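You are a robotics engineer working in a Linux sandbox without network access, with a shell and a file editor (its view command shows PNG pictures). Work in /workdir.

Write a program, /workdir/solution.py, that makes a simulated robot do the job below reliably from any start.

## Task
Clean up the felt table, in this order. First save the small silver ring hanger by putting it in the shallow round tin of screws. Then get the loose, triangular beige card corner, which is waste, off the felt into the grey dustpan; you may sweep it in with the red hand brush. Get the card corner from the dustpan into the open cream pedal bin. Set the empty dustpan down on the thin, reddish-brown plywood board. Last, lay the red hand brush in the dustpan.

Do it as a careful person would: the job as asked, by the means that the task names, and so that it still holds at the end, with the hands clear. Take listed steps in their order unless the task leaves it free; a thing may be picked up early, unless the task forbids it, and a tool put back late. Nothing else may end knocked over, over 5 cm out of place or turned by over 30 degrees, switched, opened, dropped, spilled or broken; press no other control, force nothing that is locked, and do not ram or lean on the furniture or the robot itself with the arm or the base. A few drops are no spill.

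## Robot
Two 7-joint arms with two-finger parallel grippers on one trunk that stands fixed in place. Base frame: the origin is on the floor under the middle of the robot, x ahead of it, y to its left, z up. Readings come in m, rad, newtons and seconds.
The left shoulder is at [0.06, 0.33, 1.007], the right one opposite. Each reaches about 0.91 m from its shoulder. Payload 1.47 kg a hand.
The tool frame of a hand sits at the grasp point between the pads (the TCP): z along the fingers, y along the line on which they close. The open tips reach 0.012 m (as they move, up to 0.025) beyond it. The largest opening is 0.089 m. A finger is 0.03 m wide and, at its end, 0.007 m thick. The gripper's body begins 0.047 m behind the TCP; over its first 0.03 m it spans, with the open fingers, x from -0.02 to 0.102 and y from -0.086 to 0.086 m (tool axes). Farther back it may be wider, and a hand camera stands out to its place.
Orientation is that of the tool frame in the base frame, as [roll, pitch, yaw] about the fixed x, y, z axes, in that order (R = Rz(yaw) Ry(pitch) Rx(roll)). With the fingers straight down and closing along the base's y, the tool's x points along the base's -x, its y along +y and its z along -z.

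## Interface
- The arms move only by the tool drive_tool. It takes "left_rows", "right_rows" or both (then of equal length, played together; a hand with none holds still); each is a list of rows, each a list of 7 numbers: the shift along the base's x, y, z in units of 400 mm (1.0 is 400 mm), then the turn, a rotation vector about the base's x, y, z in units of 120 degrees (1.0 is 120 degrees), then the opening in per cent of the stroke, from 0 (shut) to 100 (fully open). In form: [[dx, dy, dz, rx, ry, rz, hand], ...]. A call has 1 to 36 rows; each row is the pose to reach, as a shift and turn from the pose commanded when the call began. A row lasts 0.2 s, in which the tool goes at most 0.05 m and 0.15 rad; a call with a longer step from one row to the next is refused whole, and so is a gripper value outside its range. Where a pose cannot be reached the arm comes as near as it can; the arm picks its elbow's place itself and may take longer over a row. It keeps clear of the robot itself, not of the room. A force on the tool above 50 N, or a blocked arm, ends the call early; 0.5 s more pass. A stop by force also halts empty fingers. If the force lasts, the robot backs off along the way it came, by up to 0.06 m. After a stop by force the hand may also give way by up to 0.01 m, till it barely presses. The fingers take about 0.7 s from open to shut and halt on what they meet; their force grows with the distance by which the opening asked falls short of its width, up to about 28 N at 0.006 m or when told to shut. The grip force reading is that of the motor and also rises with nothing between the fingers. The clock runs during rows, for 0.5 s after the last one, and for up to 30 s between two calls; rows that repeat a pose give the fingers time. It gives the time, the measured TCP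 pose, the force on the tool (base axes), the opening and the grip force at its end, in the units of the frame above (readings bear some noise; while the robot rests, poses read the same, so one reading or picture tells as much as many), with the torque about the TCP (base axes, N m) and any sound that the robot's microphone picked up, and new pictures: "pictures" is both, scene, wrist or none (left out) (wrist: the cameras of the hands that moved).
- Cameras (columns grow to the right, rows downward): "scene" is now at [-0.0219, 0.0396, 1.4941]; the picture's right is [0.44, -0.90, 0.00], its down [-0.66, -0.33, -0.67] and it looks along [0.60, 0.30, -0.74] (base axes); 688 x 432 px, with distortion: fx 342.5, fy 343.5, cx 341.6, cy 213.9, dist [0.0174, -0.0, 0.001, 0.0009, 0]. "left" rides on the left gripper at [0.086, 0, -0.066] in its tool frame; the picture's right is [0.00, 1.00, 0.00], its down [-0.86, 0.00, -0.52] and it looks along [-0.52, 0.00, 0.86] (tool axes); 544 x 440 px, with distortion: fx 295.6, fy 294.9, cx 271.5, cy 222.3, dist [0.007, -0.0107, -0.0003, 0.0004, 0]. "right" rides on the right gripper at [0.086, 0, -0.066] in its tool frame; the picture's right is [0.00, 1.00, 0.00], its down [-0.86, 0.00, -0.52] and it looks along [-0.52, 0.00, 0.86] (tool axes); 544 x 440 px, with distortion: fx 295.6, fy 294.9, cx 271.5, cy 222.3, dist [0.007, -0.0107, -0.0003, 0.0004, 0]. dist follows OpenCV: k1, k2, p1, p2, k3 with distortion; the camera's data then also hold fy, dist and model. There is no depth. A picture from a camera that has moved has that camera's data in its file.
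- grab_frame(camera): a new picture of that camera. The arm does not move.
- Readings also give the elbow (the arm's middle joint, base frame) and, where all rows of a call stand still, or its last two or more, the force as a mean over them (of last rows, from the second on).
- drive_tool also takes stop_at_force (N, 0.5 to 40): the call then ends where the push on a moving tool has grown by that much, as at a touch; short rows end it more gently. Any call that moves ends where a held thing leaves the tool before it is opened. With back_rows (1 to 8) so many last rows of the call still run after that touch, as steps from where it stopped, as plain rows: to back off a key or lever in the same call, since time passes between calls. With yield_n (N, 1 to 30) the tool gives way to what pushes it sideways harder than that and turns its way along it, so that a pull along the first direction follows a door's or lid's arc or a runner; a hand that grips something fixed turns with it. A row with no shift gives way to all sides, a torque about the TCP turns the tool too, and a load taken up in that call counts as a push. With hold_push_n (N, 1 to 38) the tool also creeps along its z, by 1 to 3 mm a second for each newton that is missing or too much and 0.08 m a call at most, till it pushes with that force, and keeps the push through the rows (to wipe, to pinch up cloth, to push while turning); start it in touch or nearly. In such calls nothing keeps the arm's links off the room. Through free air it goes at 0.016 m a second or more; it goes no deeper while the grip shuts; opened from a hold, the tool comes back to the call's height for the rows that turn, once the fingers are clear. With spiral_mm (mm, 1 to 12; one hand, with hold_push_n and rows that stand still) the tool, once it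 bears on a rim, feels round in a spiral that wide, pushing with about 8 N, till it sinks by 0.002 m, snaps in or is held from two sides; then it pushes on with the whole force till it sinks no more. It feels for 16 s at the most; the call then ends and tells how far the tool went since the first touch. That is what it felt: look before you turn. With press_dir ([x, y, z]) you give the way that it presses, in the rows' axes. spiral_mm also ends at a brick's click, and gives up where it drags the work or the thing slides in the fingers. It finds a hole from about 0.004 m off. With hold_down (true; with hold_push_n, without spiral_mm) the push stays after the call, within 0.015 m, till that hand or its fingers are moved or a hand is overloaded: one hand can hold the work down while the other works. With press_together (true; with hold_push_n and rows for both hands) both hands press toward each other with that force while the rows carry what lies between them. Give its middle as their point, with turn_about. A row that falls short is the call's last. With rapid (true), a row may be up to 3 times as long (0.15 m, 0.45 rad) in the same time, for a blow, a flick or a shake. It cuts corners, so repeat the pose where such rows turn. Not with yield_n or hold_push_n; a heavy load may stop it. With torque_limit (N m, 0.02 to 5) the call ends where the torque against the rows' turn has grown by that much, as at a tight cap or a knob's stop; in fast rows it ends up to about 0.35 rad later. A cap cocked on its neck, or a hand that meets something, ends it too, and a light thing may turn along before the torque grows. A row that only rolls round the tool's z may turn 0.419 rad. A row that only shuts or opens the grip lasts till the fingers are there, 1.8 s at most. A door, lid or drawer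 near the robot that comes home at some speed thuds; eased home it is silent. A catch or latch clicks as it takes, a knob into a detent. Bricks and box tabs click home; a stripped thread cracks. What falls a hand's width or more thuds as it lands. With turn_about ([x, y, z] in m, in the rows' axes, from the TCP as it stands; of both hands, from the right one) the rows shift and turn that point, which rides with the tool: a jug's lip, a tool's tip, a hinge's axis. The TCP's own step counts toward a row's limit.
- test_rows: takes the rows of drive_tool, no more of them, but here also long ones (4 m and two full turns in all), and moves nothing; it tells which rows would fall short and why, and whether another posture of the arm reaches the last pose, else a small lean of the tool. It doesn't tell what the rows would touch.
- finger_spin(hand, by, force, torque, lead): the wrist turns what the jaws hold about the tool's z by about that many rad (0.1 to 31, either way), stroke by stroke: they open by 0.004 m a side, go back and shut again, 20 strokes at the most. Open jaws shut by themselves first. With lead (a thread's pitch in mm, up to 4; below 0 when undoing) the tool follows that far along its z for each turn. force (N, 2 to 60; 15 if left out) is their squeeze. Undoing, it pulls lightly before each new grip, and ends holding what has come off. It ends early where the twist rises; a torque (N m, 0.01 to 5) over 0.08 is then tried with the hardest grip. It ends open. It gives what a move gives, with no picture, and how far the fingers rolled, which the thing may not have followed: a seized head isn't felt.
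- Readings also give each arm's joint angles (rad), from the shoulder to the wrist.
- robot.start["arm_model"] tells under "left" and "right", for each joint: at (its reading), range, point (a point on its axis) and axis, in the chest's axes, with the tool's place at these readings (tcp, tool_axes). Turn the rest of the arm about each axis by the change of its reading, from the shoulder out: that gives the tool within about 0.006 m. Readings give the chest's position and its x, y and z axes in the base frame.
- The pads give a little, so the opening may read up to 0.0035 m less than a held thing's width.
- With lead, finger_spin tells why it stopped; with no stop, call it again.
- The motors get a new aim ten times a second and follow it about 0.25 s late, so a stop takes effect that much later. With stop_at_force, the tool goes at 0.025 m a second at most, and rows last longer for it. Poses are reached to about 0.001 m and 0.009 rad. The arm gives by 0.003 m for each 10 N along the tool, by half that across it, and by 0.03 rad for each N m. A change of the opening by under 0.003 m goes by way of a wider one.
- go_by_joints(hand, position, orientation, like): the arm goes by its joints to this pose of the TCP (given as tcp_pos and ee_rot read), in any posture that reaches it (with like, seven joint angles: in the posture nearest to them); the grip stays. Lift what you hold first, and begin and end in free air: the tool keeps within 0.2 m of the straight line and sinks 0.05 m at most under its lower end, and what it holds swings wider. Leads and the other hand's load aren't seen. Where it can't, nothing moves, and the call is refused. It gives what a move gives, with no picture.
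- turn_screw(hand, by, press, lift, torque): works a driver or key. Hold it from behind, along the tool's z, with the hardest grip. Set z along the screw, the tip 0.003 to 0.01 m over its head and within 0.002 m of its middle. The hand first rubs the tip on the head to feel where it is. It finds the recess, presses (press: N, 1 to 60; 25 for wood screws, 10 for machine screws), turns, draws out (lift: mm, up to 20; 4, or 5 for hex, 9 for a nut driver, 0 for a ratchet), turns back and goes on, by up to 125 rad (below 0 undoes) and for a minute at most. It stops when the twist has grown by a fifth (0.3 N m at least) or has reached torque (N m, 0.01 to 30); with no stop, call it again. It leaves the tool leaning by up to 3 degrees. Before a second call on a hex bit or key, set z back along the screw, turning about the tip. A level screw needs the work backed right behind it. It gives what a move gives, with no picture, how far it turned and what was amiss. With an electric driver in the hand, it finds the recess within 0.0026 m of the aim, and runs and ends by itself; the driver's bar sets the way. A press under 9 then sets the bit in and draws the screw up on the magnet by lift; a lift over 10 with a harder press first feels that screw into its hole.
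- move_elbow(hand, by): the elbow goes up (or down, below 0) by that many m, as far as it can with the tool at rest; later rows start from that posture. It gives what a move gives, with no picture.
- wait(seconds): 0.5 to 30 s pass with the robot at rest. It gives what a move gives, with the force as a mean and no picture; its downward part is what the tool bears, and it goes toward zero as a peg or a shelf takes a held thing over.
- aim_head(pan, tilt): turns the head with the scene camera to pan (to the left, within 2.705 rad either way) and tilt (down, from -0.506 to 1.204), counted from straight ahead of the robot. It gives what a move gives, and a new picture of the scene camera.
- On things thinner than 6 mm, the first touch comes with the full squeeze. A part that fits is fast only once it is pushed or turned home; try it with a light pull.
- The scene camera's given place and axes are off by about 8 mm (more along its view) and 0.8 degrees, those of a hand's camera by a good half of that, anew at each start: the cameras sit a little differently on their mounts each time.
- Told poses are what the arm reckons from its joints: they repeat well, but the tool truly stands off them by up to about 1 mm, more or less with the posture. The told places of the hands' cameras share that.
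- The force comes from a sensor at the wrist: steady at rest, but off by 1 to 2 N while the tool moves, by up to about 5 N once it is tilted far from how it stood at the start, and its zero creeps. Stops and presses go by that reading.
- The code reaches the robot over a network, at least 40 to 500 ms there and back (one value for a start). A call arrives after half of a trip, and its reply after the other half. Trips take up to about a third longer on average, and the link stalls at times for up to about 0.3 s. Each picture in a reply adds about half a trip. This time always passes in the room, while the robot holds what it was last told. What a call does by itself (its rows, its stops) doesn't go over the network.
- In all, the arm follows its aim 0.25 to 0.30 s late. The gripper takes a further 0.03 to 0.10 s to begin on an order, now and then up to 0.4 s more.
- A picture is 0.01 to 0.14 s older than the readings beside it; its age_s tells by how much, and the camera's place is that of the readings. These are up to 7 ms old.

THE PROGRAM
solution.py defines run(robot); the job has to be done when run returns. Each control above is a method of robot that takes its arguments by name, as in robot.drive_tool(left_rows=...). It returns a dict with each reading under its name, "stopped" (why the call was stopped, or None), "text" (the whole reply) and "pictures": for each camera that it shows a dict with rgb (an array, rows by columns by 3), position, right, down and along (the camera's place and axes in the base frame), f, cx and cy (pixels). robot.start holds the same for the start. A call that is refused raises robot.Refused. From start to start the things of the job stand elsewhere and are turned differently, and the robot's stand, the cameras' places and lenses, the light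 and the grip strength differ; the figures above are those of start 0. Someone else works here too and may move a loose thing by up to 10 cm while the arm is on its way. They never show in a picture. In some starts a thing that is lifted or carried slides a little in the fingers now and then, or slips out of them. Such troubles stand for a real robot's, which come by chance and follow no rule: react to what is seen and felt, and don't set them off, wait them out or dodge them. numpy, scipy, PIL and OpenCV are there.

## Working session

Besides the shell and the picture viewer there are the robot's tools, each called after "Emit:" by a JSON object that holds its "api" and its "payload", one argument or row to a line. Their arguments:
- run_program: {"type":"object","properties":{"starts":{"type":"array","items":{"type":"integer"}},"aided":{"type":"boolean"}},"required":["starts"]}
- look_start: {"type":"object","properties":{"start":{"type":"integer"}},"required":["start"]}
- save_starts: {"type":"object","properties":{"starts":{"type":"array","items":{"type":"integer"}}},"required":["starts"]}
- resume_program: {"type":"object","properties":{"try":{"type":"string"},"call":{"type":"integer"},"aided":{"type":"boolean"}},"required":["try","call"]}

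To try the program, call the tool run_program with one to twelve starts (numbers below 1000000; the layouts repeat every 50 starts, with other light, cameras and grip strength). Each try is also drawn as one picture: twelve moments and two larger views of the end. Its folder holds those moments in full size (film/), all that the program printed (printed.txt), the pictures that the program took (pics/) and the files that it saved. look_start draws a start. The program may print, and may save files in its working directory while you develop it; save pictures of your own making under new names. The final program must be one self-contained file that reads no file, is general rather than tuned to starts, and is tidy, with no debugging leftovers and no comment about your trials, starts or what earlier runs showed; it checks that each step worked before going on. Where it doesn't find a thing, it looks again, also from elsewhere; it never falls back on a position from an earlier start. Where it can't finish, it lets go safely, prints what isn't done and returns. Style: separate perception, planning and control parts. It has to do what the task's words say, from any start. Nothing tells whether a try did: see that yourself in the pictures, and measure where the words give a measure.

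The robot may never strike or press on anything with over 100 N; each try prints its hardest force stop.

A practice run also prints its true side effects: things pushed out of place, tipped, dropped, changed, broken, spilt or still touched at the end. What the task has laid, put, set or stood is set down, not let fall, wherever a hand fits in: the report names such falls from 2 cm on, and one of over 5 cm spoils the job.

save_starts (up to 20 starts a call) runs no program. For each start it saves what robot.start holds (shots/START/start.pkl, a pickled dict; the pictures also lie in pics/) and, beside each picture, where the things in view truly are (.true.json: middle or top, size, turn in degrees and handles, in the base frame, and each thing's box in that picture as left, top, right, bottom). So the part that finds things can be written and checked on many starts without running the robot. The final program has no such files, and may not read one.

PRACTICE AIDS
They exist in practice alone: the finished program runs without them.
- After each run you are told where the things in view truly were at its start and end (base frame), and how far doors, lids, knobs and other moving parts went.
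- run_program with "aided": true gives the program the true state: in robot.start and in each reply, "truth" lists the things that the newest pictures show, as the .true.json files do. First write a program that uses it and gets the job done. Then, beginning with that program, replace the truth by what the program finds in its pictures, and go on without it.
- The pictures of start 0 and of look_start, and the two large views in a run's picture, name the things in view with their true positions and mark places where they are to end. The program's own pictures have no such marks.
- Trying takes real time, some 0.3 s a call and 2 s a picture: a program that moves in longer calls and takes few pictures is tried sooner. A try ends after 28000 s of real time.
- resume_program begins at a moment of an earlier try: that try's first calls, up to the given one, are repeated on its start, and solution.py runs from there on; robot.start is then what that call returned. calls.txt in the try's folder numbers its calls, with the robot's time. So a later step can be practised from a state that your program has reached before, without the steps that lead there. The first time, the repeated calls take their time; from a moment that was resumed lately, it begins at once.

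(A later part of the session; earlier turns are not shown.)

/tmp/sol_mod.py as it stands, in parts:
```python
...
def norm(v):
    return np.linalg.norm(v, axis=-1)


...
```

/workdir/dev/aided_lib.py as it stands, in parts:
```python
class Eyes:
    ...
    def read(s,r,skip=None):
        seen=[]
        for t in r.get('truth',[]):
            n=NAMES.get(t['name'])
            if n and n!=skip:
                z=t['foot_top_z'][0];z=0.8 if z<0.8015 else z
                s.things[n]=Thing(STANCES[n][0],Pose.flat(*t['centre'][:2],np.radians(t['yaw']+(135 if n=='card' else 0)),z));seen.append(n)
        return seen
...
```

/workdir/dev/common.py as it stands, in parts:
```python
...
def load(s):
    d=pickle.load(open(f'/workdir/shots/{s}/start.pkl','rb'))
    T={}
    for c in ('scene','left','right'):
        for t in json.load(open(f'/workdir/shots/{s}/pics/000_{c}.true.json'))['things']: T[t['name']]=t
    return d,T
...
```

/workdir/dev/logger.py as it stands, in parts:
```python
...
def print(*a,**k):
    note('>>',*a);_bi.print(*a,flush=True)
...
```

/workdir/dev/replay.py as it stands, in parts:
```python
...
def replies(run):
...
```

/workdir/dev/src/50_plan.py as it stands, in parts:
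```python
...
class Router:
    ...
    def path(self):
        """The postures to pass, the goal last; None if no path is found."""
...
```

```bash
cd /workdir; cat > dev/moves.py <<'E'
import sys,glob,pickle,os,re,numpy as np
tot=0
for d in sorted(glob.glob('/workdir/runs/0[23]*')):
    if not os.path.exists(d+'/log.txt'): continue
    L=open(d+'/log.txt').read().split('\n');stage='survey';last={};tot+=1;out=[]
    T0={}
    if os.path.exists(d+'/replies.pkl'):
        with open(d+'/replies.pkl','rb') as f:
            held=0
            for k in range(5000):
                try: c,a,r=pickle.load(f)
                except EOFError: break
                if not r: continue
                g=max(r.get('left_gripper_force',0),r.get('right_gripper_force',0))
                for t in r.get('truth') or []:
                    n=t['name'];p=np.array(t['centre'])
                    if n in last and np.linalg.norm(p-last[n][0])>0.02 and abs(p[2]-last[n][0][2])<0.002 and p[2]<0.845+(0.13 if 'bin' in n else 0) and last[n][2]:
                        out.append('%s@%d %.0fmm %.0fdeg'%(n,k,1000*np.linalg.norm(p-last[n][0]),t['yaw']-last[n][1]))
                    last[n]=(p,t['yaw'],True)
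    if out: print(d[14:],out)
print(tot)
E
timeout 300 python3 dev/moves.py
```

```text
Traceback (most recent call last):
  File "/workdir/dev/moves.py", line 19, in <module>
    last[n]=(p,t['yaw'],True)
               ~^^^^^^^
KeyError: 'yaw'
```

```bash
cd /workdir; sed -i "s/t\['yaw'\]/t.get('yaw',0)/g" dev/moves.py; timeout 300 python3 dev/moves.py
```

```text
020_start10 ['wood screw@22 22mm 75deg', 'wood screw@22 26mm 156deg', 'wood screw@23 31mm -79deg', 'wood screw@23 22mm 75deg', 'wood screw@23 26mm 156deg', 'wood screw@24 31mm -79deg', 'wood screw@24 22mm 75deg', 'wood screw@24 26mm 156deg', 'wood screw@25 31mm -79deg', 'wood screw@25 22mm 75deg', 'wood screw@25 26mm 156deg', 'wood screw@26 30mm -79deg', 'wood screw@26 22mm 75deg', 'wood screw@26 26mm 156deg', 'wood screw@27 30mm -79deg', 'wood screw@27 22mm 75deg', 'wood screw@27 26mm 156deg', 'wood screw@28 30mm -79deg', 'wood screw@28 22mm 75deg', 'wood screw@28 26mm 156deg', 'wood screw@29 30mm -79deg', 'wood screw@29 22mm 75deg', 'wood screw@29 26mm 156deg', 'wood screw@30 26mm -156deg', 'wood screw@30 26mm 156deg', 'wood screw@30 38mm -231deg', 'wood screw@31 30mm 79deg', 'wood screw@31 26mm -156deg', 'wood screw@31 22mm -75deg', 'wood screw@32 30mm 79deg', 'wood screw@32 26mm -156deg', 'wood screw@33 26mm 156deg', 'wood screw@33 26mm -156deg']
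020_start11 ['wood screw@21 27mm 204deg', 'wood screw@21 25mm 77deg', 'wood screw@22 38mm -129deg', 'wood screw@22 31mm 281deg', 'wood screw@22 25mm -77deg', 'wood screw@22 22mm -75deg', 'wood screw@23 38mm -129deg', 'wood screw@23 31mm 281deg', 'wood screw@23 25mm -77deg', 'wood screw@23 22mm -75deg', 'wood screw@24 38mm -129deg', 'wood screw@24 31mm 281deg', 'wood screw@24 25mm -77deg', 'wood screw@24 22mm -75deg', 'wood screw@25 38mm -129deg', 'wood screw@25 32mm 277deg', 'wood screw@25 26mm -73deg', 'wood screw@25 22mm -76deg', 'wood screw@26 38mm -128deg', 'wood screw@26 32mm 277deg', 'wood screw@26 26mm -73deg', 'wood screw@26 22mm -76deg', 'wood screw@27 38mm -128deg', 'wood screw@27 32mm 277deg', 'wood screw@27 26mm -73deg', 'wood screw@27 22mm -76deg', 'wood screw@28 38mm -128deg', 'wood screw@28 32mm 277deg', 'wood screw@28 26mm -73deg', 'wood screw@28 22mm -76deg', 'wood screw@29 22mm 76deg', 'wood screw@29 26mm 73deg', 'wood screw@29 32mm -277deg', 'wood screw@30 38mm 128deg', 'wood screw@30 22mm 76deg', 'wood screw@30 26mm 73deg', 'wood screw@30 32mm -277deg', 'wood screw@31 38mm 128deg', 'wood screw@31 22mm 76deg', 'wood screw@31 26mm 73deg', 'wood screw@31 32mm -277deg', 'wood screw@32 38mm 128deg', 'wood screw@32 26mm -73deg', 'wood screw@32 27mm -204deg', 'wood screw@33 38mm 128deg', 'wood screw@33 26mm -73deg', 'wood screw@33 27mm -204deg', 'wood screw@34 38mm 128deg', 'wood screw@34 22mm 76deg', 'wood screw@35 22mm -76deg', 'wood screw@35 22mm 76deg', 'wood screw@42 26mm 73deg', 'wood screw@42 32mm -277deg', 'wood screw@43 32mm 277deg', 'wood screw@43 32mm -277deg', 'wood screw@46 32mm 277deg', 'wood screw@46 32mm -277deg', 'wood screw@47 32mm 277deg', 'wood screw@47 32mm -277deg', 'wood screw@48 32mm 277deg', 'wood screw@48 32mm -277deg', 'wood screw@49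 32mm 277deg', 'wood screw@49 32mm -277deg', 'wood screw@50 32mm 277deg', 'wood screw@50 32mm -277deg', 'wood screw@51 32mm 277deg', 'wood screw@51 32mm -277deg', 'wood screw@52 32mm 277deg', 'wood screw@52 32mm -277deg', 'wood screw@104 32mm 277deg', 'wood screw@104 38mm -128deg', 'wood screw@104 27mm 204deg', 'wood screw@105 26mm 73deg', 'wood screw@105 38mm -128deg', 'wood screw@105 27mm 204deg', 'wood screw@106 26mm 73deg', 'wood screw@106 38mm -128deg', 'wood screw@106 27mm 204deg', 'wood screw@107 26mm 73deg', 'wood screw@107 38mm -128deg', 'wood screw@107 27mm 204deg', 'wood screw@108 26mm 73deg']
020_start12 ['wood screw@26 21mm -75deg', 'wood screw@26 32mm -281deg', 'wood screw@27 27mm 204deg', 'wood screw@27 21mm -75deg', 'wood screw@27 32mm -281deg', 'wood screw@28 27mm 204deg', 'wood screw@28 21mm -75deg', 'wood screw@28 32mm -281deg', 'wood screw@29 27mm 204deg', 'wood screw@29 21mm -75deg', 'wood screw@29 32mm -281deg', 'wood screw@30 28mm 205deg', 'wood screw@30 21mm -76deg', 'wood screw@30 32mm -281deg', 'wood screw@31 28mm 205deg', 'wood screw@31 21mm -76deg', 'wood screw@31 32mm -281deg', 'wood screw@32 28mm 205deg', 'wood screw@32 21mm -76deg', 'wood screw@32 32mm -281deg', 'wood screw@33 28mm 205deg', 'wood screw@33 21mm -76deg', 'wood screw@33 32mm -281deg', 'wood screw@34 28mm 205deg', 'wood screw@34 21mm -76deg', 'wood screw@34 32mm -281deg', 'wood screw@35 28mm 205deg', 'wood screw@35 21mm -76deg', 'wood screw@35 32mm -281deg', 'wood screw@36 38mm 129deg', 'wood screw@36 21mm 76deg', 'wood screw@36 25mm 76deg', 'wood screw@36 32mm -281deg', 'wood screw@80 32mm 281deg', 'wood screw@80 38mm -129deg', 'wood screw@81 32mm 281deg', 'wood screw@81 38mm -129deg', 'wood screw@82 32mm 281deg', 'wood screw@82 38mm -129deg', 'wood screw@83 32mm 281deg', 'wood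 screw@83 38mm -129deg', 'wood screw@84 32mm 281deg', 'wood screw@84 38mm -129deg', 'wood screw@85 32mm 281deg', 'wood screw@85 38mm -129deg', 'wood screw@91 32mm 281deg', 'wood screw@91 32mm -281deg', 'wood screw@92 32mm 281deg', 'wood screw@92 32mm -281deg', 'wood screw@93 32mm 281deg', 'wood screw@93 32mm -281deg', 'wood screw@94 38mm 129deg', 'wood screw@94 38mm -129deg', 'wood screw@95 38mm 129deg', 'wood screw@95 38mm -129deg', 'wood screw@126 38mm 129deg', 'wood screw@165 32mm -281deg', 'wood screw@166 38mm 129deg', 'wood screw@166 32mm -281deg', 'wood screw@167 38mm 129deg', 'wood screw@167 32mm -281deg', 'wood screw@168 38mm 129deg', 'wood screw@168 32mm -281deg', 'wood screw@169 38mm 129deg', 'wood screw@169 32mm -281deg', 'wood screw@173 32mm 281deg', 'wood screw@173 38mm -129deg', 'wood screw@186 32mm 281deg', 'wood screw@187 32mm -281deg', 'wood screw@188 38mm 129deg', 'wood screw@188 32mm -281deg', 'wood screw@242 32mm 281deg', 'wood screw@242 32mm -281deg', 'wood screw@242 38mm 129deg', 'wood screw@242 21mm 76deg', 'wood screw@243 25mm 76deg', 'wood screw@243 32mm -281deg', 'wood screw@243 38mm 129deg', 'wood screw@243 21mm 76deg', 'wood screw@244 25mm 76deg', 'wood screw@244 32mm -281deg', 'wood screw@244 38mm 129deg', 'wood screw@244 21mm 76deg', 'wood screw@245 25mm 76deg', 'wood screw@245 32mm -281deg', 'wood screw@245 38mm 129deg', 'wood screw@245 21mm 76deg', 'wood screw@246 25mm 76deg', 'wood screw@246 32mm -281deg', 'wood screw@246 38mm 129deg', 'wood screw@246 21mm 76deg', 'wood screw@247 25mm 76deg', 'wood screw@247 21mm 76deg', 'wood screw@247 28mm -205deg', 'wood screw@260 32mm 281deg', 'wood screw@260 25mm -76deg', 'wood screw@261 25mm 76deg', 'wood screw@261 25mm -76deg', 'wood screw@262 25mm 76deg', 'wood screw@262 25mm -76deg', 'wood screw@268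 25mm 76deg', 'wood screw@268 38mm -129deg', 'wood screw@268 28mm 205deg', 'wood screw@269 25mm 76deg', 'wood screw@269 38mm -129deg', 'wood screw@269 28mm 205deg', 'wood screw@270 25mm 76deg', 'wood screw@270 38mm -129deg', 'wood screw@270 28mm 205deg', 'wood screw@271 25mm 76deg', 'wood screw@271 38mm -129deg', 'wood screw@271 28mm 205deg', 'wood screw@272 25mm 76deg', 'wood screw@272 32mm -281deg', 'wood screw@272 38mm 129deg', 'wood screw@272 21mm 76deg', 'wood screw@281 25mm 76deg', 'wood screw@281 32mm -281deg', 'wood screw@281 38mm 129deg', 'wood screw@282 38mm -129deg', 'wood screw@282 28mm 205deg', 'wood screw@283 25mm 76deg', 'wood screw@283 38mm -129deg', 'wood screw@283 28mm 205deg', 'wood screw@284 25mm 76deg', 'wood screw@284 32mm -281deg', 'wood screw@285 32mm 281deg', 'wood screw@285 32mm -281deg', 'wood screw@301 38mm 129deg', 'wood screw@301 32mm -281deg', 'wood screw@302 38mm 129deg', 'wood screw@302 32mm -281deg', 'wood screw@303 38mm 129deg', 'wood screw@303 32mm -281deg', 'wood screw@304 38mm 129deg', 'wood screw@304 32mm -281deg', 'wood screw@305 32mm 281deg', 'wood screw@305 38mm -129deg', 'wood screw@320 32mm 281deg', 'wood screw@338 32mm -281deg', 'wood screw@339 38mm 129deg', 'wood screw@339 32mm -281deg', 'wood screw@340 32mm 281deg', 'wood screw@340 32mm -281deg', 'wood screw@340 38mm 129deg', 'wood screw@350 38mm -129deg', 'wood screw@351 38mm 129deg', 'wood screw@351 38mm -129deg', 'wood screw@352 38mm 129deg', 'wood screw@361 32mm -281deg', 'wood screw@362 38mm 129deg', 'wood screw@362 32mm -281deg', 'wood screw@363 32mm 281deg', 'wood screw@363 32mm -281deg', 'wood screw@363 38mm 129deg']
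020_start7 ['wood screw@22 22mm 75deg', 'wood screw@22 26mm 156deg', 'wood screw@23 31mm -79deg', 'wood screw@23 22mm 75deg', 'wood screw@23 26mm 156deg', 'wood screw@24 31mm -79deg', 'wood screw@24 22mm 75deg', 'wood screw@24 26mm 156deg', 'wood screw@25 31mm -79deg', 'wood screw@25 22mm 75deg', 'wood screw@25 26mm 156deg', 'wood screw@26 31mm -79deg', 'wood screw@26 37mm 231deg', 'wood screw@26 29mm -128deg', 'wood screw@27 30mm 49deg', 'wood screw@27 37mm 231deg', 'wood screw@27 29mm -133deg', 'wood screw@28 30mm 54deg', 'wood screw@28 37mm 231deg', 'wood screw@28 29mm -133deg', 'wood screw@29 30mm 54deg', 'wood screw@29 37mm 231deg', 'wood screw@29 29mm -133deg', 'wood screw@30 29mm 133deg', 'wood screw@30 37mm -231deg', 'wood screw@31 31mm 79deg', 'wood screw@31 29mm -133deg', 'wood screw@31 27mm -98deg', 'wood screw@32 31mm 79deg', 'wood screw@32 29mm -133deg', 'wood screw@32 27mm -98deg', 'wood screw@33 31mm 79deg', 'wood screw@33 29mm -133deg', 'wood screw@33 27mm -98deg', 'wood screw@34 31mm 79deg', 'wood screw@34 29mm -133deg', 'wood screw@34 27mm -98deg', 'wood screw@35 31mm 79deg', 'wood screw@35 29mm -133deg', 'wood screw@35 27mm -98deg', 'wood screw@36 30mm -54deg', 'wood screw@93 27mm -98deg', 'wood screw@93 30mm -54deg', 'wood screw@93 29mm 133deg', 'wood screw@94 37mm -231deg', 'wood screw@94 30mm -54deg', 'wood screw@94 29mm 133deg', 'wood screw@95 37mm -231deg', 'wood screw@95 30mm -54deg', 'wood screw@95 29mm 133deg', 'wood screw@101 37mm -231deg', 'wood screw@101 30mm -54deg', 'wood screw@101 29mm 133deg', 'wood screw@102 37mm -231deg', 'wood screw@102 30mm -54deg', 'wood screw@102 29mm 133deg', 'wood screw@103 37mm -231deg', 'wood screw@103 30mm -54deg']
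020_start8 ['wood screw@21 25mm 77deg', 'wood screw@21 31mm 79deg', 'wood screw@21 37mm -231deg', 'wood screw@21 21mm 75deg', 'wood screw@22 25mm 77deg', 'wood screw@22 37mm 231deg', 'wood screw@22 26mm -156deg', 'wood screw@23 25mm 77deg', 'wood screw@23 37mm 231deg', 'wood screw@23 26mm -156deg', 'wood screw@24 25mm 77deg', 'wood screw@24 21mm 75deg', 'wood screw@24 26mm 156deg', 'wood screw@25 31mm -79deg', 'wood screw@25 22mm 75deg', 'wood screw@25 26mm 156deg', 'wood screw@26 31mm -79deg', 'wood screw@26 22mm 75deg', 'wood screw@26 26mm 156deg', 'wood screw@27 31mm -79deg', 'wood screw@27 22mm 75deg', 'wood screw@27 26mm 156deg', 'wood screw@28 31mm -79deg', 'wood screw@28 22mm 75deg', 'wood screw@28 26mm 156deg', 'wood screw@29 26mm -156deg', 'wood screw@29 22mm -75deg', 'wood screw@30 31mm 79deg', 'wood screw@30 26mm -156deg', 'wood screw@30 22mm -75deg', 'wood screw@31 25mm -77deg', 'wood screw@83 22mm -75deg', 'wood screw@85 25mm -77deg', 'wood screw@85 26mm 156deg', 'wood screw@86 26mm -156deg', 'wood screw@91 22mm -75deg', 'wood screw@116 25mm -77deg', 'wood screw@117 25mm 77deg', 'wood screw@117 37mm 231deg', 'wood screw@117 26mm -156deg', 'wood screw@118 25mm 77deg', 'wood screw@118 37mm 231deg', 'wood screw@118 26mm -156deg', 'wood screw@119 22mm -75deg', 'wood screw@119 25mm -77deg', 'wood screw@119 26mm 156deg', 'wood screw@162 26mm -156deg', 'wood screw@163 25mm 77deg', 'wood screw@163 37mm 231deg', 'wood screw@163 26mm -156deg', 'wood screw@164 25mm 77deg', 'wood screw@164 37mm 231deg', 'wood screw@164 26mm -156deg', 'wood screw@165 25mm 77deg', 'wood screw@165 22mm 75deg', 'wood screw@165 26mm 156deg', 'wood screw@166 37mm -231deg', 'wood screw@166 25mm -77deg', 'wood screw@166 26mm 156deg', 'wood screw@167 37mm -231deg', 'wood screw@167 25mm -77deg',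 'wood screw@167 26mm 156deg', 'wood screw@197 26mm -156deg', 'wood screw@201 22mm -75deg', 'wood screw@201 22mm 75deg', 'wood screw@201 26mm 156deg', 'wood screw@202 26mm -156deg', 'wood screw@202 26mm 156deg', 'wood screw@202 37mm -231deg', 'wood screw@203 22mm 75deg', 'wood screw@203 26mm 156deg', 'wood screw@203 37mm -231deg', 'wood screw@204 25mm -77deg', 'wood screw@204 26mm 156deg', 'wood screw@204 37mm -231deg', 'wood screw@205 31mm 79deg', 'wood screw@205 26mm -156deg', 'wood screw@205 25mm 77deg', 'wood screw@206 37mm 231deg', 'wood screw@206 31mm -79deg', 'wood screw@206 22mm 75deg', 'wood screw@207 25mm 77deg', 'wood screw@207 31mm 79deg', 'wood screw@207 37mm -231deg', 'wood screw@207 22mm 75deg', 'wood screw@208 25mm 77deg', 'wood screw@208 31mm 79deg', 'wood screw@208 37mm -231deg', 'wood screw@208 22mm 75deg', 'wood screw@214 25mm 77deg', 'wood screw@214 22mm 75deg', 'wood screw@214 26mm 156deg', 'wood screw@215 31mm -79deg', 'wood screw@215 22mm 75deg', 'wood screw@215 26mm 156deg', 'wood screw@216 31mm -79deg', 'wood screw@216 22mm 75deg', 'wood screw@216 26mm 156deg', 'wood screw@217 31mm -79deg', 'wood screw@217 22mm 75deg', 'wood screw@217 26mm 156deg', 'wood screw@218 37mm -231deg', 'wood screw@218 25mm -77deg', 'wood screw@218 26mm 156deg', 'wood screw@219 37mm -231deg', 'wood screw@219 25mm -77deg', 'wood screw@219 26mm 156deg', 'wood screw@220 31mm -79deg', 'wood screw@220 25mm -77deg', 'wood screw@220 26mm 156deg', 'wood screw@221 31mm -79deg', 'wood screw@221 25mm -77deg', 'wood screw@221 26mm 156deg', 'wood screw@222 31mm -79deg', 'wood screw@222 25mm -77deg', 'wood screw@222 26mm 156deg', 'wood screw@223 31mm -79deg', 'wood screw@223 25mm -77deg', 'wood screw@223 26mm 156deg', 'wood screw@224 37mm -231deg', 'wood screw@224 25mm -77deg', 'wood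 screw@224 26mm 156deg', 'wood screw@225 37mm -231deg', 'wood screw@225 25mm -77deg', 'wood screw@225 26mm 156deg', 'wood screw@226 37mm -231deg', 'wood screw@226 25mm -77deg', 'wood screw@226 26mm 156deg', 'wood screw@227 37mm -231deg', 'wood screw@227 25mm -77deg', 'wood screw@227 26mm 156deg', 'wood screw@228 37mm -231deg', 'wood screw@228 25mm -77deg', 'wood screw@228 26mm 156deg', 'wood screw@229 37mm -231deg', 'wood screw@229 25mm -77deg', 'wood screw@229 26mm 156deg', 'wood screw@240 26mm -156deg', 'wood screw@240 25mm 77deg', 'wood screw@241 37mm 231deg', 'wood screw@241 26mm -156deg', 'wood screw@241 25mm 77deg', 'wood screw@242 37mm 231deg', 'wood screw@242 26mm -156deg', 'wood screw@242 25mm 77deg', 'wood screw@243 37mm 231deg', 'wood screw@243 26mm -156deg', 'wood screw@243 25mm 77deg', 'wood screw@244 37mm 231deg', 'wood screw@244 26mm -156deg', 'wood screw@244 25mm 77deg', 'wood screw@245 37mm 231deg', 'wood screw@245 26mm -156deg', 'wood screw@245 25mm 77deg', 'wood screw@246 37mm 231deg', 'wood screw@246 26mm -156deg', 'wood screw@246 25mm 77deg', 'wood screw@255 31mm 79deg', 'wood screw@255 31mm -79deg', 'wood screw@255 25mm -77deg', 'wood screw@255 22mm -75deg', 'wood screw@256 37mm 231deg', 'wood screw@256 31mm -79deg', 'wood screw@256 25mm -77deg', 'wood screw@256 22mm -75deg', 'wood screw@257 37mm 231deg', 'wood screw@257 31mm -79deg', 'wood screw@257 25mm -77deg', 'wood screw@257 22mm -75deg', 'wood screw@263 25mm -77deg', 'wood screw@263 26mm 156deg', 'wood screw@264 37mm -231deg', 'wood screw@264 25mm -77deg', 'wood screw@264 26mm 156deg', 'wood screw@265 37mm -231deg', 'wood screw@265 25mm -77deg', 'wood screw@265 26mm...
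< truncated lines 4-98 >
...', 'wood screw@100 37mm 128deg', 'wood screw@100 22mm 75deg', 'wood screw@101 26mm 77deg', 'wood screw@101 32mm -280deg', 'wood screw@101 37mm 128deg', 'wood screw@101 22mm 75deg', 'wood screw@102 26mm 77deg', 'wood screw@102 32mm -280deg', 'wood screw@102 37mm 128deg', 'wood screw@102 22mm 75deg', 'wood screw@103 26mm 77deg', 'wood screw@103 32mm -280deg', 'wood screw@103 37mm 128deg', 'wood screw@103 22mm 75deg', 'wood screw@104 26mm 77deg', 'wood screw@104 32mm -280deg', 'wood screw@104 37mm 128deg', 'wood screw@104 22mm 75deg', 'wood screw@105 26mm 77deg', 'wood screw@105 32mm -280deg', 'wood screw@105 37mm 128deg', 'wood screw@105 22mm 75deg', 'wood screw@106 26mm 77deg', 'wood screw@106 32mm -280deg', 'wood screw@106 37mm 128deg', 'wood screw@106 22mm 75deg', 'wood screw@107 26mm 77deg']
031_start107 ['dustpan@16 84mm 3deg', 'wood screw@24 37mm 231deg', 'wood screw@24 26mm -156deg', 'wood screw@25 25mm 77deg', 'wood screw@25 37mm 231deg', 'wood screw@25 26mm -156deg', 'wood screw@26 25mm 77deg', 'wood screw@26 37mm 231deg', 'wood screw@26 26mm -156deg', 'wood screw@27 25mm 77deg', 'wood screw@27 22mm 75deg', 'wood screw@27 26mm 156deg', 'wood screw@28 32mm -79deg', 'wood screw@28 22mm 75deg', 'wood screw@28 26mm 156deg', 'wood screw@29 32mm -79deg', 'wood screw@29 22mm 75deg', 'wood screw@29 26mm 156deg', 'wood screw@30 32mm -79deg', 'wood screw@30 22mm 75deg', 'wood screw@30 26mm 156deg', 'wood screw@31 32mm -79deg', 'wood screw@31 22mm 75deg', 'wood screw@31 26mm 156deg', 'wood screw@32 26mm -156deg', 'wood screw@32 22mm -75deg', 'wood screw@33 32mm 79deg', 'wood screw@33 26mm -156deg', 'wood screw@33 22mm -75deg', 'wood screw@34 32mm 79deg', 'wood screw@34 26mm -156deg', 'wood screw@34 22mm -75deg', 'wood screw@35 32mm 79deg', 'wood screw@35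 26mm -156deg', 'wood screw@35 22mm -75deg']
031_start108 ['dustpan@26 97mm -2deg', 'wood screw@66 31mm 79deg', 'wood screw@66 26mm -156deg', 'wood screw@66 25mm 77deg', 'wood screw@67 37mm 231deg', 'wood screw@67 26mm -156deg', 'wood screw@67 21mm -75deg', 'wood screw@68 31mm 79deg', 'wood screw@68 26mm -156deg', 'wood screw@68 21mm -75deg', 'wood screw@69 31mm 79deg', 'wood screw@69 26mm -156deg', 'wood screw@69 21mm -75deg', 'wood screw@70 31mm 79deg', 'wood screw@70 26mm -156deg', 'wood screw@70 21mm -75deg', 'wood screw@71 31mm 79deg', 'wood screw@71 26mm -156deg', 'wood screw@71 25mm 77deg', 'wood screw@72 37mm 231deg', 'wood screw@72 26mm -156deg', 'wood screw@72 25mm 77deg', 'wood screw@73 37mm 231deg', 'wood screw@73 26mm -156deg', 'wood screw@73 25mm 77deg', 'wood screw@95 37mm 231deg', 'wood screw@95 26mm -156deg', 'wood screw@95 21mm -75deg', 'wood screw@96 31mm 79deg', 'wood screw@96 26mm -156deg', 'wood screw@96 21mm -75deg', 'wood screw@97 31mm 79deg', 'wood screw@97 31mm -79deg', 'wood screw@97 21mm 75deg', 'wood screw@98 25mm 77deg', 'wood screw@98 37mm 231deg', 'wood screw@98 26mm -156deg']
031_start109 ['wood screw@25 25mm -77deg', 'wood screw@25 27mm 156deg', 'wood screw@26 37mm 129deg', 'wood screw@26 22mm -285deg', 'wood screw@26 25mm 77deg', 'wood screw@26 31mm 79deg', 'wood screw@27 37mm 129deg', 'wood screw@27 22mm -285deg', 'wood screw@27 25mm 77deg', 'wood screw@27 31mm 79deg', 'wood screw@28 37mm 129deg', 'wood screw@28 22mm -285deg', 'wood screw@28 25mm 77deg', 'wood screw@28 31mm 79deg', 'wood screw@29 37mm 129deg', 'wood screw@29 22mm -285deg', 'wood screw@29 25mm 77deg', 'wood screw@29 31mm 79deg', 'wood screw@30 37mm 129deg', 'wood screw@30 22mm -285deg', 'wood screw@30 25mm 77deg', 'wood screw@30 31mm 79deg', 'wood screw@31 37mm 129deg',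 'wood screw@31 22mm -285deg', 'wood screw@31 25mm 77deg', 'wood screw@31 31mm 79deg', 'wood screw@32 37mm 129deg', 'wood screw@32 22mm -285deg', 'wood screw@32 25mm 77deg', 'wood screw@32 31mm 79deg', 'wood screw@33 31mm -79deg', 'wood screw@33 31mm 79deg', 'wood screw@33 37mm 129deg', 'wood screw@33 22mm -285deg', 'wood screw@34 27mm 156deg', 'wood screw@34 31mm -79deg', 'wood screw@34 25mm -77deg', 'wood screw@34 22mm 285deg', 'wood screw@36 37mm -129deg', 'wood screw@36 27mm -156deg', 'wood screw@36 25mm 77deg', 'wood screw@37 37mm -129deg', 'wood screw@37 27mm -156deg', 'wood screw@37 25mm 77deg', 'wood screw@38 37mm -129deg', 'wood screw@38 31mm -79deg', 'wood screw@38 25mm -77deg', 'wood screw@38 22mm 285deg', 'wood screw@39 37mm -129deg', 'wood screw@39 31mm -79deg', 'wood screw@39 25mm -77deg', 'wood screw@39 22mm 285deg', 'wood screw@40 37mm -129deg', 'wood screw@40 31mm -79deg', 'wood screw@40 25mm -77deg', 'wood screw@40 22mm 285deg', 'wood screw@41 37mm -129deg', 'wood screw@41 31mm -79deg', 'wood screw@41 25mm -77deg', 'wood screw@41 22mm 285deg', 'wood screw@42 37mm -129deg', 'wood screw@42 31mm -79deg', 'wood screw@42 25mm -77deg', 'wood screw@42 22mm 285deg', 'wood screw@43 37mm -129deg', 'wood screw@43 31mm -79deg', 'wood screw@43 25mm -77deg', 'wood screw@43 22mm 285deg', 'wood screw@44 37mm -129deg', 'wood screw@44 31mm -79deg', 'wood screw@44 25mm -77deg', 'wood screw@44 22mm 285deg', 'wood screw@45 37mm -129deg', 'wood screw@45 27mm -156deg', 'wood screw@45 25mm 77deg', 'wood screw@46 37mm -129deg', 'wood screw@46 27mm -156deg', 'wood screw@46 25mm 77deg', 'wood screw@47 37mm -129deg', 'wood screw@47 27mm -156deg', 'wood screw@47 25mm 77deg', 'wood screw@52 37mm -129deg', 'wood screw@52 27mm -156deg', 'wood screw@52 25mm 77deg', 'wood screw@53 37mm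 -129deg', 'wood screw@53 27mm -156deg', 'wood screw@53 25mm 77deg', 'wood screw@54 37mm -129deg', 'wood screw@54 27mm -156deg', 'wood screw@54 25mm 77deg', 'wood screw@55 37mm -129deg', 'wood screw@55 27mm -156deg', 'wood screw@55 25mm 77deg', 'wood screw@56 37mm -129deg', 'wood screw@56 27mm -156deg', 'wood screw@56 25mm 77deg', 'wood screw@57 37mm -129deg', 'wood screw@57 27mm -156deg', 'wood screw@57 25mm 77deg', 'wood screw@58 37mm -129deg', 'wood screw@58 27mm -156deg', 'wood screw@58 25mm 77deg', 'wood screw@59 37mm -129deg', 'wood screw@59 27mm -156deg', 'wood screw@59 25mm 77deg', 'dustpan@156 55mm -7deg', 'wood screw@177 22mm -285deg', 'wood screw@177 22mm 285deg', 'wood screw@177 37mm -129deg', 'wood screw@177 31mm -79deg', 'wood screw@178 25mm -77deg', 'wood screw@178 22mm 285deg', 'wood screw@178 37mm -129deg', 'wood screw@178 31mm -79deg', 'wood screw@184 25mm -77deg', 'wood screw@184 27mm 156deg', 'wood screw@185 27mm -156deg', 'wood screw@185 27mm 156deg', 'wood screw@186 27mm -156deg', 'wood screw@186 27mm 156deg', 'wood screw@192 27mm -156deg', 'wood screw@192 27mm 156deg', 'wood screw@193 27mm -156deg', 'wood screw@193 27mm 156deg', 'wood screw@194 27mm -156deg', 'wood screw@194 27mm 156deg']
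031_start110 ['wood screw@11 26mm 156deg', 'wood screw@12 26mm -156deg', 'wood screw@12 26mm 156deg', 'wood screw@13 26mm -156deg', 'wood screw@13 26mm 156deg', 'wood screw@14 26mm -156deg', 'wood screw@14 26mm 156deg', 'wood screw@15 26mm -156deg', 'wood screw@29 24mm 77deg', 'wood screw@29 22mm 75deg', 'wood screw@29 26mm 156deg', 'wood screw@30 38mm -231deg', 'wood screw@30 24mm -77deg', 'wood screw@30 26mm 156deg', 'wood screw@31 38mm -231deg', 'wood screw@31 24mm -77deg', 'wood screw@31 26mm 156deg', 'wood screw@32 31mm -79deg', 'wood screw@32 22mm 75deg', 'wood screw@32 26mm 156deg', 'wood screw@33 38mm -231deg', 'wood screw@33 25mm -60deg', 'wood screw@33 26mm 156deg', 'wood screw@34 38mm -231deg', 'wood screw@34 25mm -60deg', 'wood screw@34 26mm 156deg', 'wood screw@35 38mm -231deg', 'wood screw@35 25mm -60deg', 'wood screw@35 26mm 156deg', 'wood screw@36 26mm -156deg', 'wood screw@36 26mm 156deg', 'wood screw@36 38mm -231deg', 'wood screw@37 25mm -60deg', 'wood screw@37 26mm 156deg', 'wood screw@37 38mm -231deg', 'wood screw@38 25mm -60deg', 'wood screw@38 26mm 156deg', 'wood screw@38 38mm -231deg', 'wood screw@39 25mm -60deg', 'wood screw@39 26mm 156deg', 'wood screw@39 38mm -231deg', 'wood screw@47 32mm 96deg', 'wood screw@47 32mm -96deg', 'wood screw@47 25mm -60deg', 'wood screw@47 22mm -75deg', 'wood screw@48 38mm 231deg', 'wood screw@48 32mm -96deg', 'wood screw@48 25mm -60deg', 'wood screw@48 22mm -75deg', 'wood screw@49 38mm 231deg', 'wood screw@49 26mm -156deg', 'wood screw@49 25mm 60deg', 'wood screw@50 38mm 231deg', 'wood screw@50 26mm -156deg', 'wood screw@50 22mm -75deg', 'wood screw@51 32mm 96deg', 'wood screw@51 26mm -156deg', 'wood screw@51 22mm -75deg', 'wood screw@52 32mm 96deg', 'wood screw@52 26mm -156deg', 'wood screw@52 22mm -75deg', 'wood screw@53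 32mm 96deg', 'wood screw@53 26mm -156deg', 'wood screw@53 22mm -75deg', 'wood screw@54 32mm 96deg', 'wood screw@54 26mm -156deg', 'wood screw@54 22mm -75deg', 'wood screw@55 32mm 96deg', 'wood screw@55 26mm -156deg', 'wood screw@55 22mm -75deg', 'wood screw@56 32mm 96deg', 'wood screw@56 26mm -156deg', 'wood screw@56 22mm -75deg', 'wood screw@57 25mm -60deg', 'wood screw@57 26mm 156deg', 'wood screw@57 38mm -231deg', 'wood screw@58 25mm -60deg', 'wood screw@58 22mm -75deg', 'wood screw@58 38mm 231deg', 'wood screw@58 32mm -96deg', 'wood screw@59 25mm -60deg', 'wood screw@59 22mm -75deg', 'wood screw@59 38mm 231deg', 'wood screw@59 32mm -96deg', 'wood screw@60 25mm -60deg', 'wood screw@60 22mm -75deg', 'wood screw@60 38mm 231deg', 'wood screw@60 32mm -96deg', 'wood screw@61 25mm -60deg', 'wood screw@61 22mm -75deg', 'wood screw@61 38mm 231deg', 'wood screw@61 32mm -96deg', 'wood screw@62 25mm -60deg', 'wood screw@62 22mm -75deg', 'wood screw@62 38mm 231deg', 'wood screw@62 32mm -96deg', 'wood screw@63 25mm -60deg', 'wood screw@63 22mm -75deg', 'wood screw@63 38mm 231deg', 'wood screw@63 32mm -96deg', 'wood screw@64 25mm -60deg', 'wood screw@64 22mm -75deg', 'wood screw@64 38mm 231deg', 'wood screw@64 32mm -96deg', 'wood screw@65 25mm -60deg', 'wood screw@65 22mm -75deg', 'wood screw@65 38mm 231deg', 'wood screw@65 32mm -96deg', 'wood screw@66 25mm -60deg', 'wood screw@66 22mm -75deg', 'wood screw@66 38mm 231deg', 'wood screw@66 32mm -96deg', 'wood screw@67 25mm -60deg', 'wood screw@67 22mm -75deg', 'wood screw@67 38mm 231deg', 'wood screw@67 32mm -96deg', 'wood screw@68 22mm 75deg', 'wood screw@68 25mm 60deg', 'wood screw@68 32mm 96deg', 'wood screw@69 32mm -96deg', 'wood screw@69 38mm 231deg', 'wood screw@69 26mm -156deg', 'wood screw@70 26mm 156deg', 'wood screw@70 32mm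 -96deg', 'wood screw@70 22mm 75deg', 'wood screw@78 22mm -75deg', 'wood screw@78 38mm 231deg', 'wood screw@78 32mm -96deg', 'wood screw@79 25mm -60deg', 'wood screw@79 22mm -75deg', 'wood screw@79 38mm 231deg', 'wood screw@79 32mm -96deg', 'wood screw@80 25mm -60deg', 'wood screw@80 22mm -75deg', 'wood screw@80 38mm 231deg', 'wood screw@80 32mm -96deg', 'wood screw@81 25mm -60deg', 'wood screw@81 22mm -75deg', 'wood screw@81 38mm 231deg', 'wood screw@81 32mm -96deg', 'wood screw@82 25mm -60deg', 'wood screw@82 22mm -75deg', 'wood screw@82 38mm 231deg', 'wood screw@82 32mm -96deg', 'wood screw@83 25mm -60deg', 'wood screw@83 22mm -75deg', 'wood screw@83 38mm 231deg', 'wood screw@83 32mm -96deg', 'wood screw@84 25mm -60deg', 'wood screw@84 22mm -75deg', 'wood screw@84 38mm 231deg', 'wood screw@84 32mm -96deg', 'wood screw@85 25mm -60deg', 'wood screw@85 22mm -75deg', 'wood screw@85 38mm 231deg', 'wood screw@85 32mm -96deg', 'wood screw@86 25mm -60deg', 'wood screw@86 22mm -75deg', 'wood screw@86 38mm 231deg', 'wood screw@86 32mm -96deg', 'wood screw@106 25mm -60deg', 'wood screw@106 26mm 156deg', 'wood screw@106 38mm -231deg', 'wood screw@107 25mm -60deg', 'wood screw@107 22mm -75deg', 'wood screw@107 32mm 96deg', 'wood screw@108 26mm -156deg', 'wood screw@108 22mm -75deg', 'wood screw@108 32mm 96deg', 'wood screw@109 26mm -156deg', 'wood screw@109 22mm -75deg', 'wood screw@109 32mm 96deg', 'wood screw@110 26mm -156deg', 'wood screw@110 22mm -75deg', 'wood screw@110 32mm 96deg', 'wood screw@111 38mm -231deg', 'wood screw@111 22mm 75deg', 'wood screw@111 25mm 60deg', 'wood screw@111 32mm 96deg', 'wood screw@112 38mm -231deg', 'wood screw@112 22mm 75deg', 'wood screw@112 25mm 60deg', 'wood screw@112 32mm 96deg', 'wood screw@113 38mm -231deg', 'wood screw@113 22mm 75deg', 'wood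 screw@113 25mm 60deg', 'wood screw@113 32mm 96deg', 'wood screw@114 38mm -231deg', 'wood screw@114 22mm 75deg', 'wood screw@114 25mm 60deg', 'wood screw@114 32mm 96deg', 'wood screw@115 38mm -231deg', 'wood screw@115 22mm 75deg', 'wood screw@115 25mm 60deg', 'wood screw@115 32mm 96deg', 'wood screw@116 38mm -231deg', 'wood screw@116 22mm 75deg', 'wood screw@116 25mm 60deg', 'wood screw@116 32mm 96deg', 'wood screw@117 38mm -231deg', 'wood screw@117 22mm 75deg', 'wood screw@117 25mm 60deg', 'wood screw@117 32mm 96deg', 'wood screw@118 38mm -231deg', 'wood screw@118 22mm 75deg', 'wood screw@118 25mm 60deg', 'wood screw@118 32mm 96deg', 'wood screw@119 38mm -231deg', 'wood screw@119 22mm 75deg', 'wood screw@159 22mm -75deg', 'wood screw@159 22mm 75deg', 'wood screw@159 25mm 60deg', 'wood screw@160 25mm -60deg', 'wood screw@160 22mm -75deg', 'wood screw@160 32mm 96deg', 'wood screw@161 26mm -156deg', 'wood screw@161 22mm -75deg', 'wood screw@161 32mm 96deg', 'wood screw@162 26mm -156deg', 'wood screw@162 22mm -75deg', 'wood screw@162 38mm 231deg', 'wood screw@162 32mm -96deg']
031_start111 ['wood screw@25 27mm 204deg', 'wood screw@25 25mm 77deg', 'wood screw@26 38mm -129deg', 'wood screw@26 27mm 204deg', 'wood screw@26 25mm 77deg', 'wood screw@27 38mm -129deg', 'wood screw@27 27mm 204deg', 'wood screw@27 25mm 77deg', 'wood screw@28 22mm 75deg', 'wood screw@28 27mm -204deg', 'wood screw@28 31mm 281deg', 'wood screw@29 22mm 75deg', 'wood screw@29 25mm 77deg', 'wood screw@29 34mm -281deg', 'wood screw@29 41mm 129deg', 'wood screw@30 22mm 75deg', 'wood screw@30 30mm -204deg', 'wood screw@30 34mm 281deg', 'wood screw@31 22mm 75deg', 'wood screw@31 30mm -204deg', 'wood screw@31 34mm 281deg', 'wood screw@32 22mm 75deg', 'wood screw@32 30mm -204deg', 'wood screw@32 34mm 281deg', 'wood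 screw@33 25mm -77deg', 'wood screw@33 30mm -204deg', 'wood screw@34 41mm 129deg', 'wood screw@34 25mm -77deg', 'wood screw@34 30mm -204deg', 'wood screw@79 34mm 281deg', 'wood screw@79 22mm 75deg', 'wood screw@80 25mm 77deg', 'wood screw@80 22mm 75deg']
031_start112 ['dustpan@21 77mm 2deg', 'wood screw@28 27mm 204deg', 'wood screw@28 24mm 77deg', 'wood screw@29 38mm -129deg', 'wood screw@29 27mm 204deg', 'wood screw@29 24mm 77deg', 'wood screw@30 38mm -129deg', 'wood screw@30 27mm 204deg', 'wood screw@30 24mm 77deg', 'wood screw@31 38mm -129deg', 'wood screw@31 27mm 204deg', 'wood screw@31 25mm 82deg', 'wood screw@32 38mm -128deg', 'wood screw@32 27mm 203deg', 'wood screw@32 21mm -75deg', 'wood screw@33 38mm -149deg', 'wood screw@33 27mm 203deg', 'wood screw@33 21mm -75deg', 'wood screw@34 38mm -149deg', 'wood screw@34 27mm 203deg', 'wood screw@34 21mm -75deg', 'wood screw@35 38mm -149deg', 'wood screw@35 27mm 203deg', 'wood screw@35 21mm -75deg', 'wood screw@36 25mm 54deg', 'wood screw@36 21mm -75deg', 'wood screw@36 38mm -149deg', 'wood screw@37 38mm 128deg', 'wood screw@37 21mm 75deg', 'wood screw@37 25mm -54deg', 'wood screw@37 38mm -149deg']
105
```

```bash
cd /workdir; sed -i "s/if n in last and/if 'wood screw'!=n and n in last and/" dev/moves.py; timeout 300 python3 dev/moves.py | cut -c1-130 | tail -45
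```

```text
021_start8 ['dustpan@11 61mm 3deg']
023_start26 ['hand brush@270 22mm 8deg', 'hand brush@311 23mm 9deg']
024_start35 ['dustpan@17 71mm 1deg']
024_start38 ['dustpan@12 68mm 4deg']
026_start60 ['dustpan@16 57mm 0deg']
028_start66 ['dustpan@13 38mm 0deg']
029_start80 ['dustpan@21 83mm 2deg']
030_start84 ['dustpan@34 82mm 2deg']
031_start107 ['dustpan@16 84mm 3deg']
031_start108 ['dustpan@26 97mm -2deg']
031_start109 ['dustpan@156 55mm -7deg']
031_start112 ['dustpan@21 77mm 2deg']
105
```

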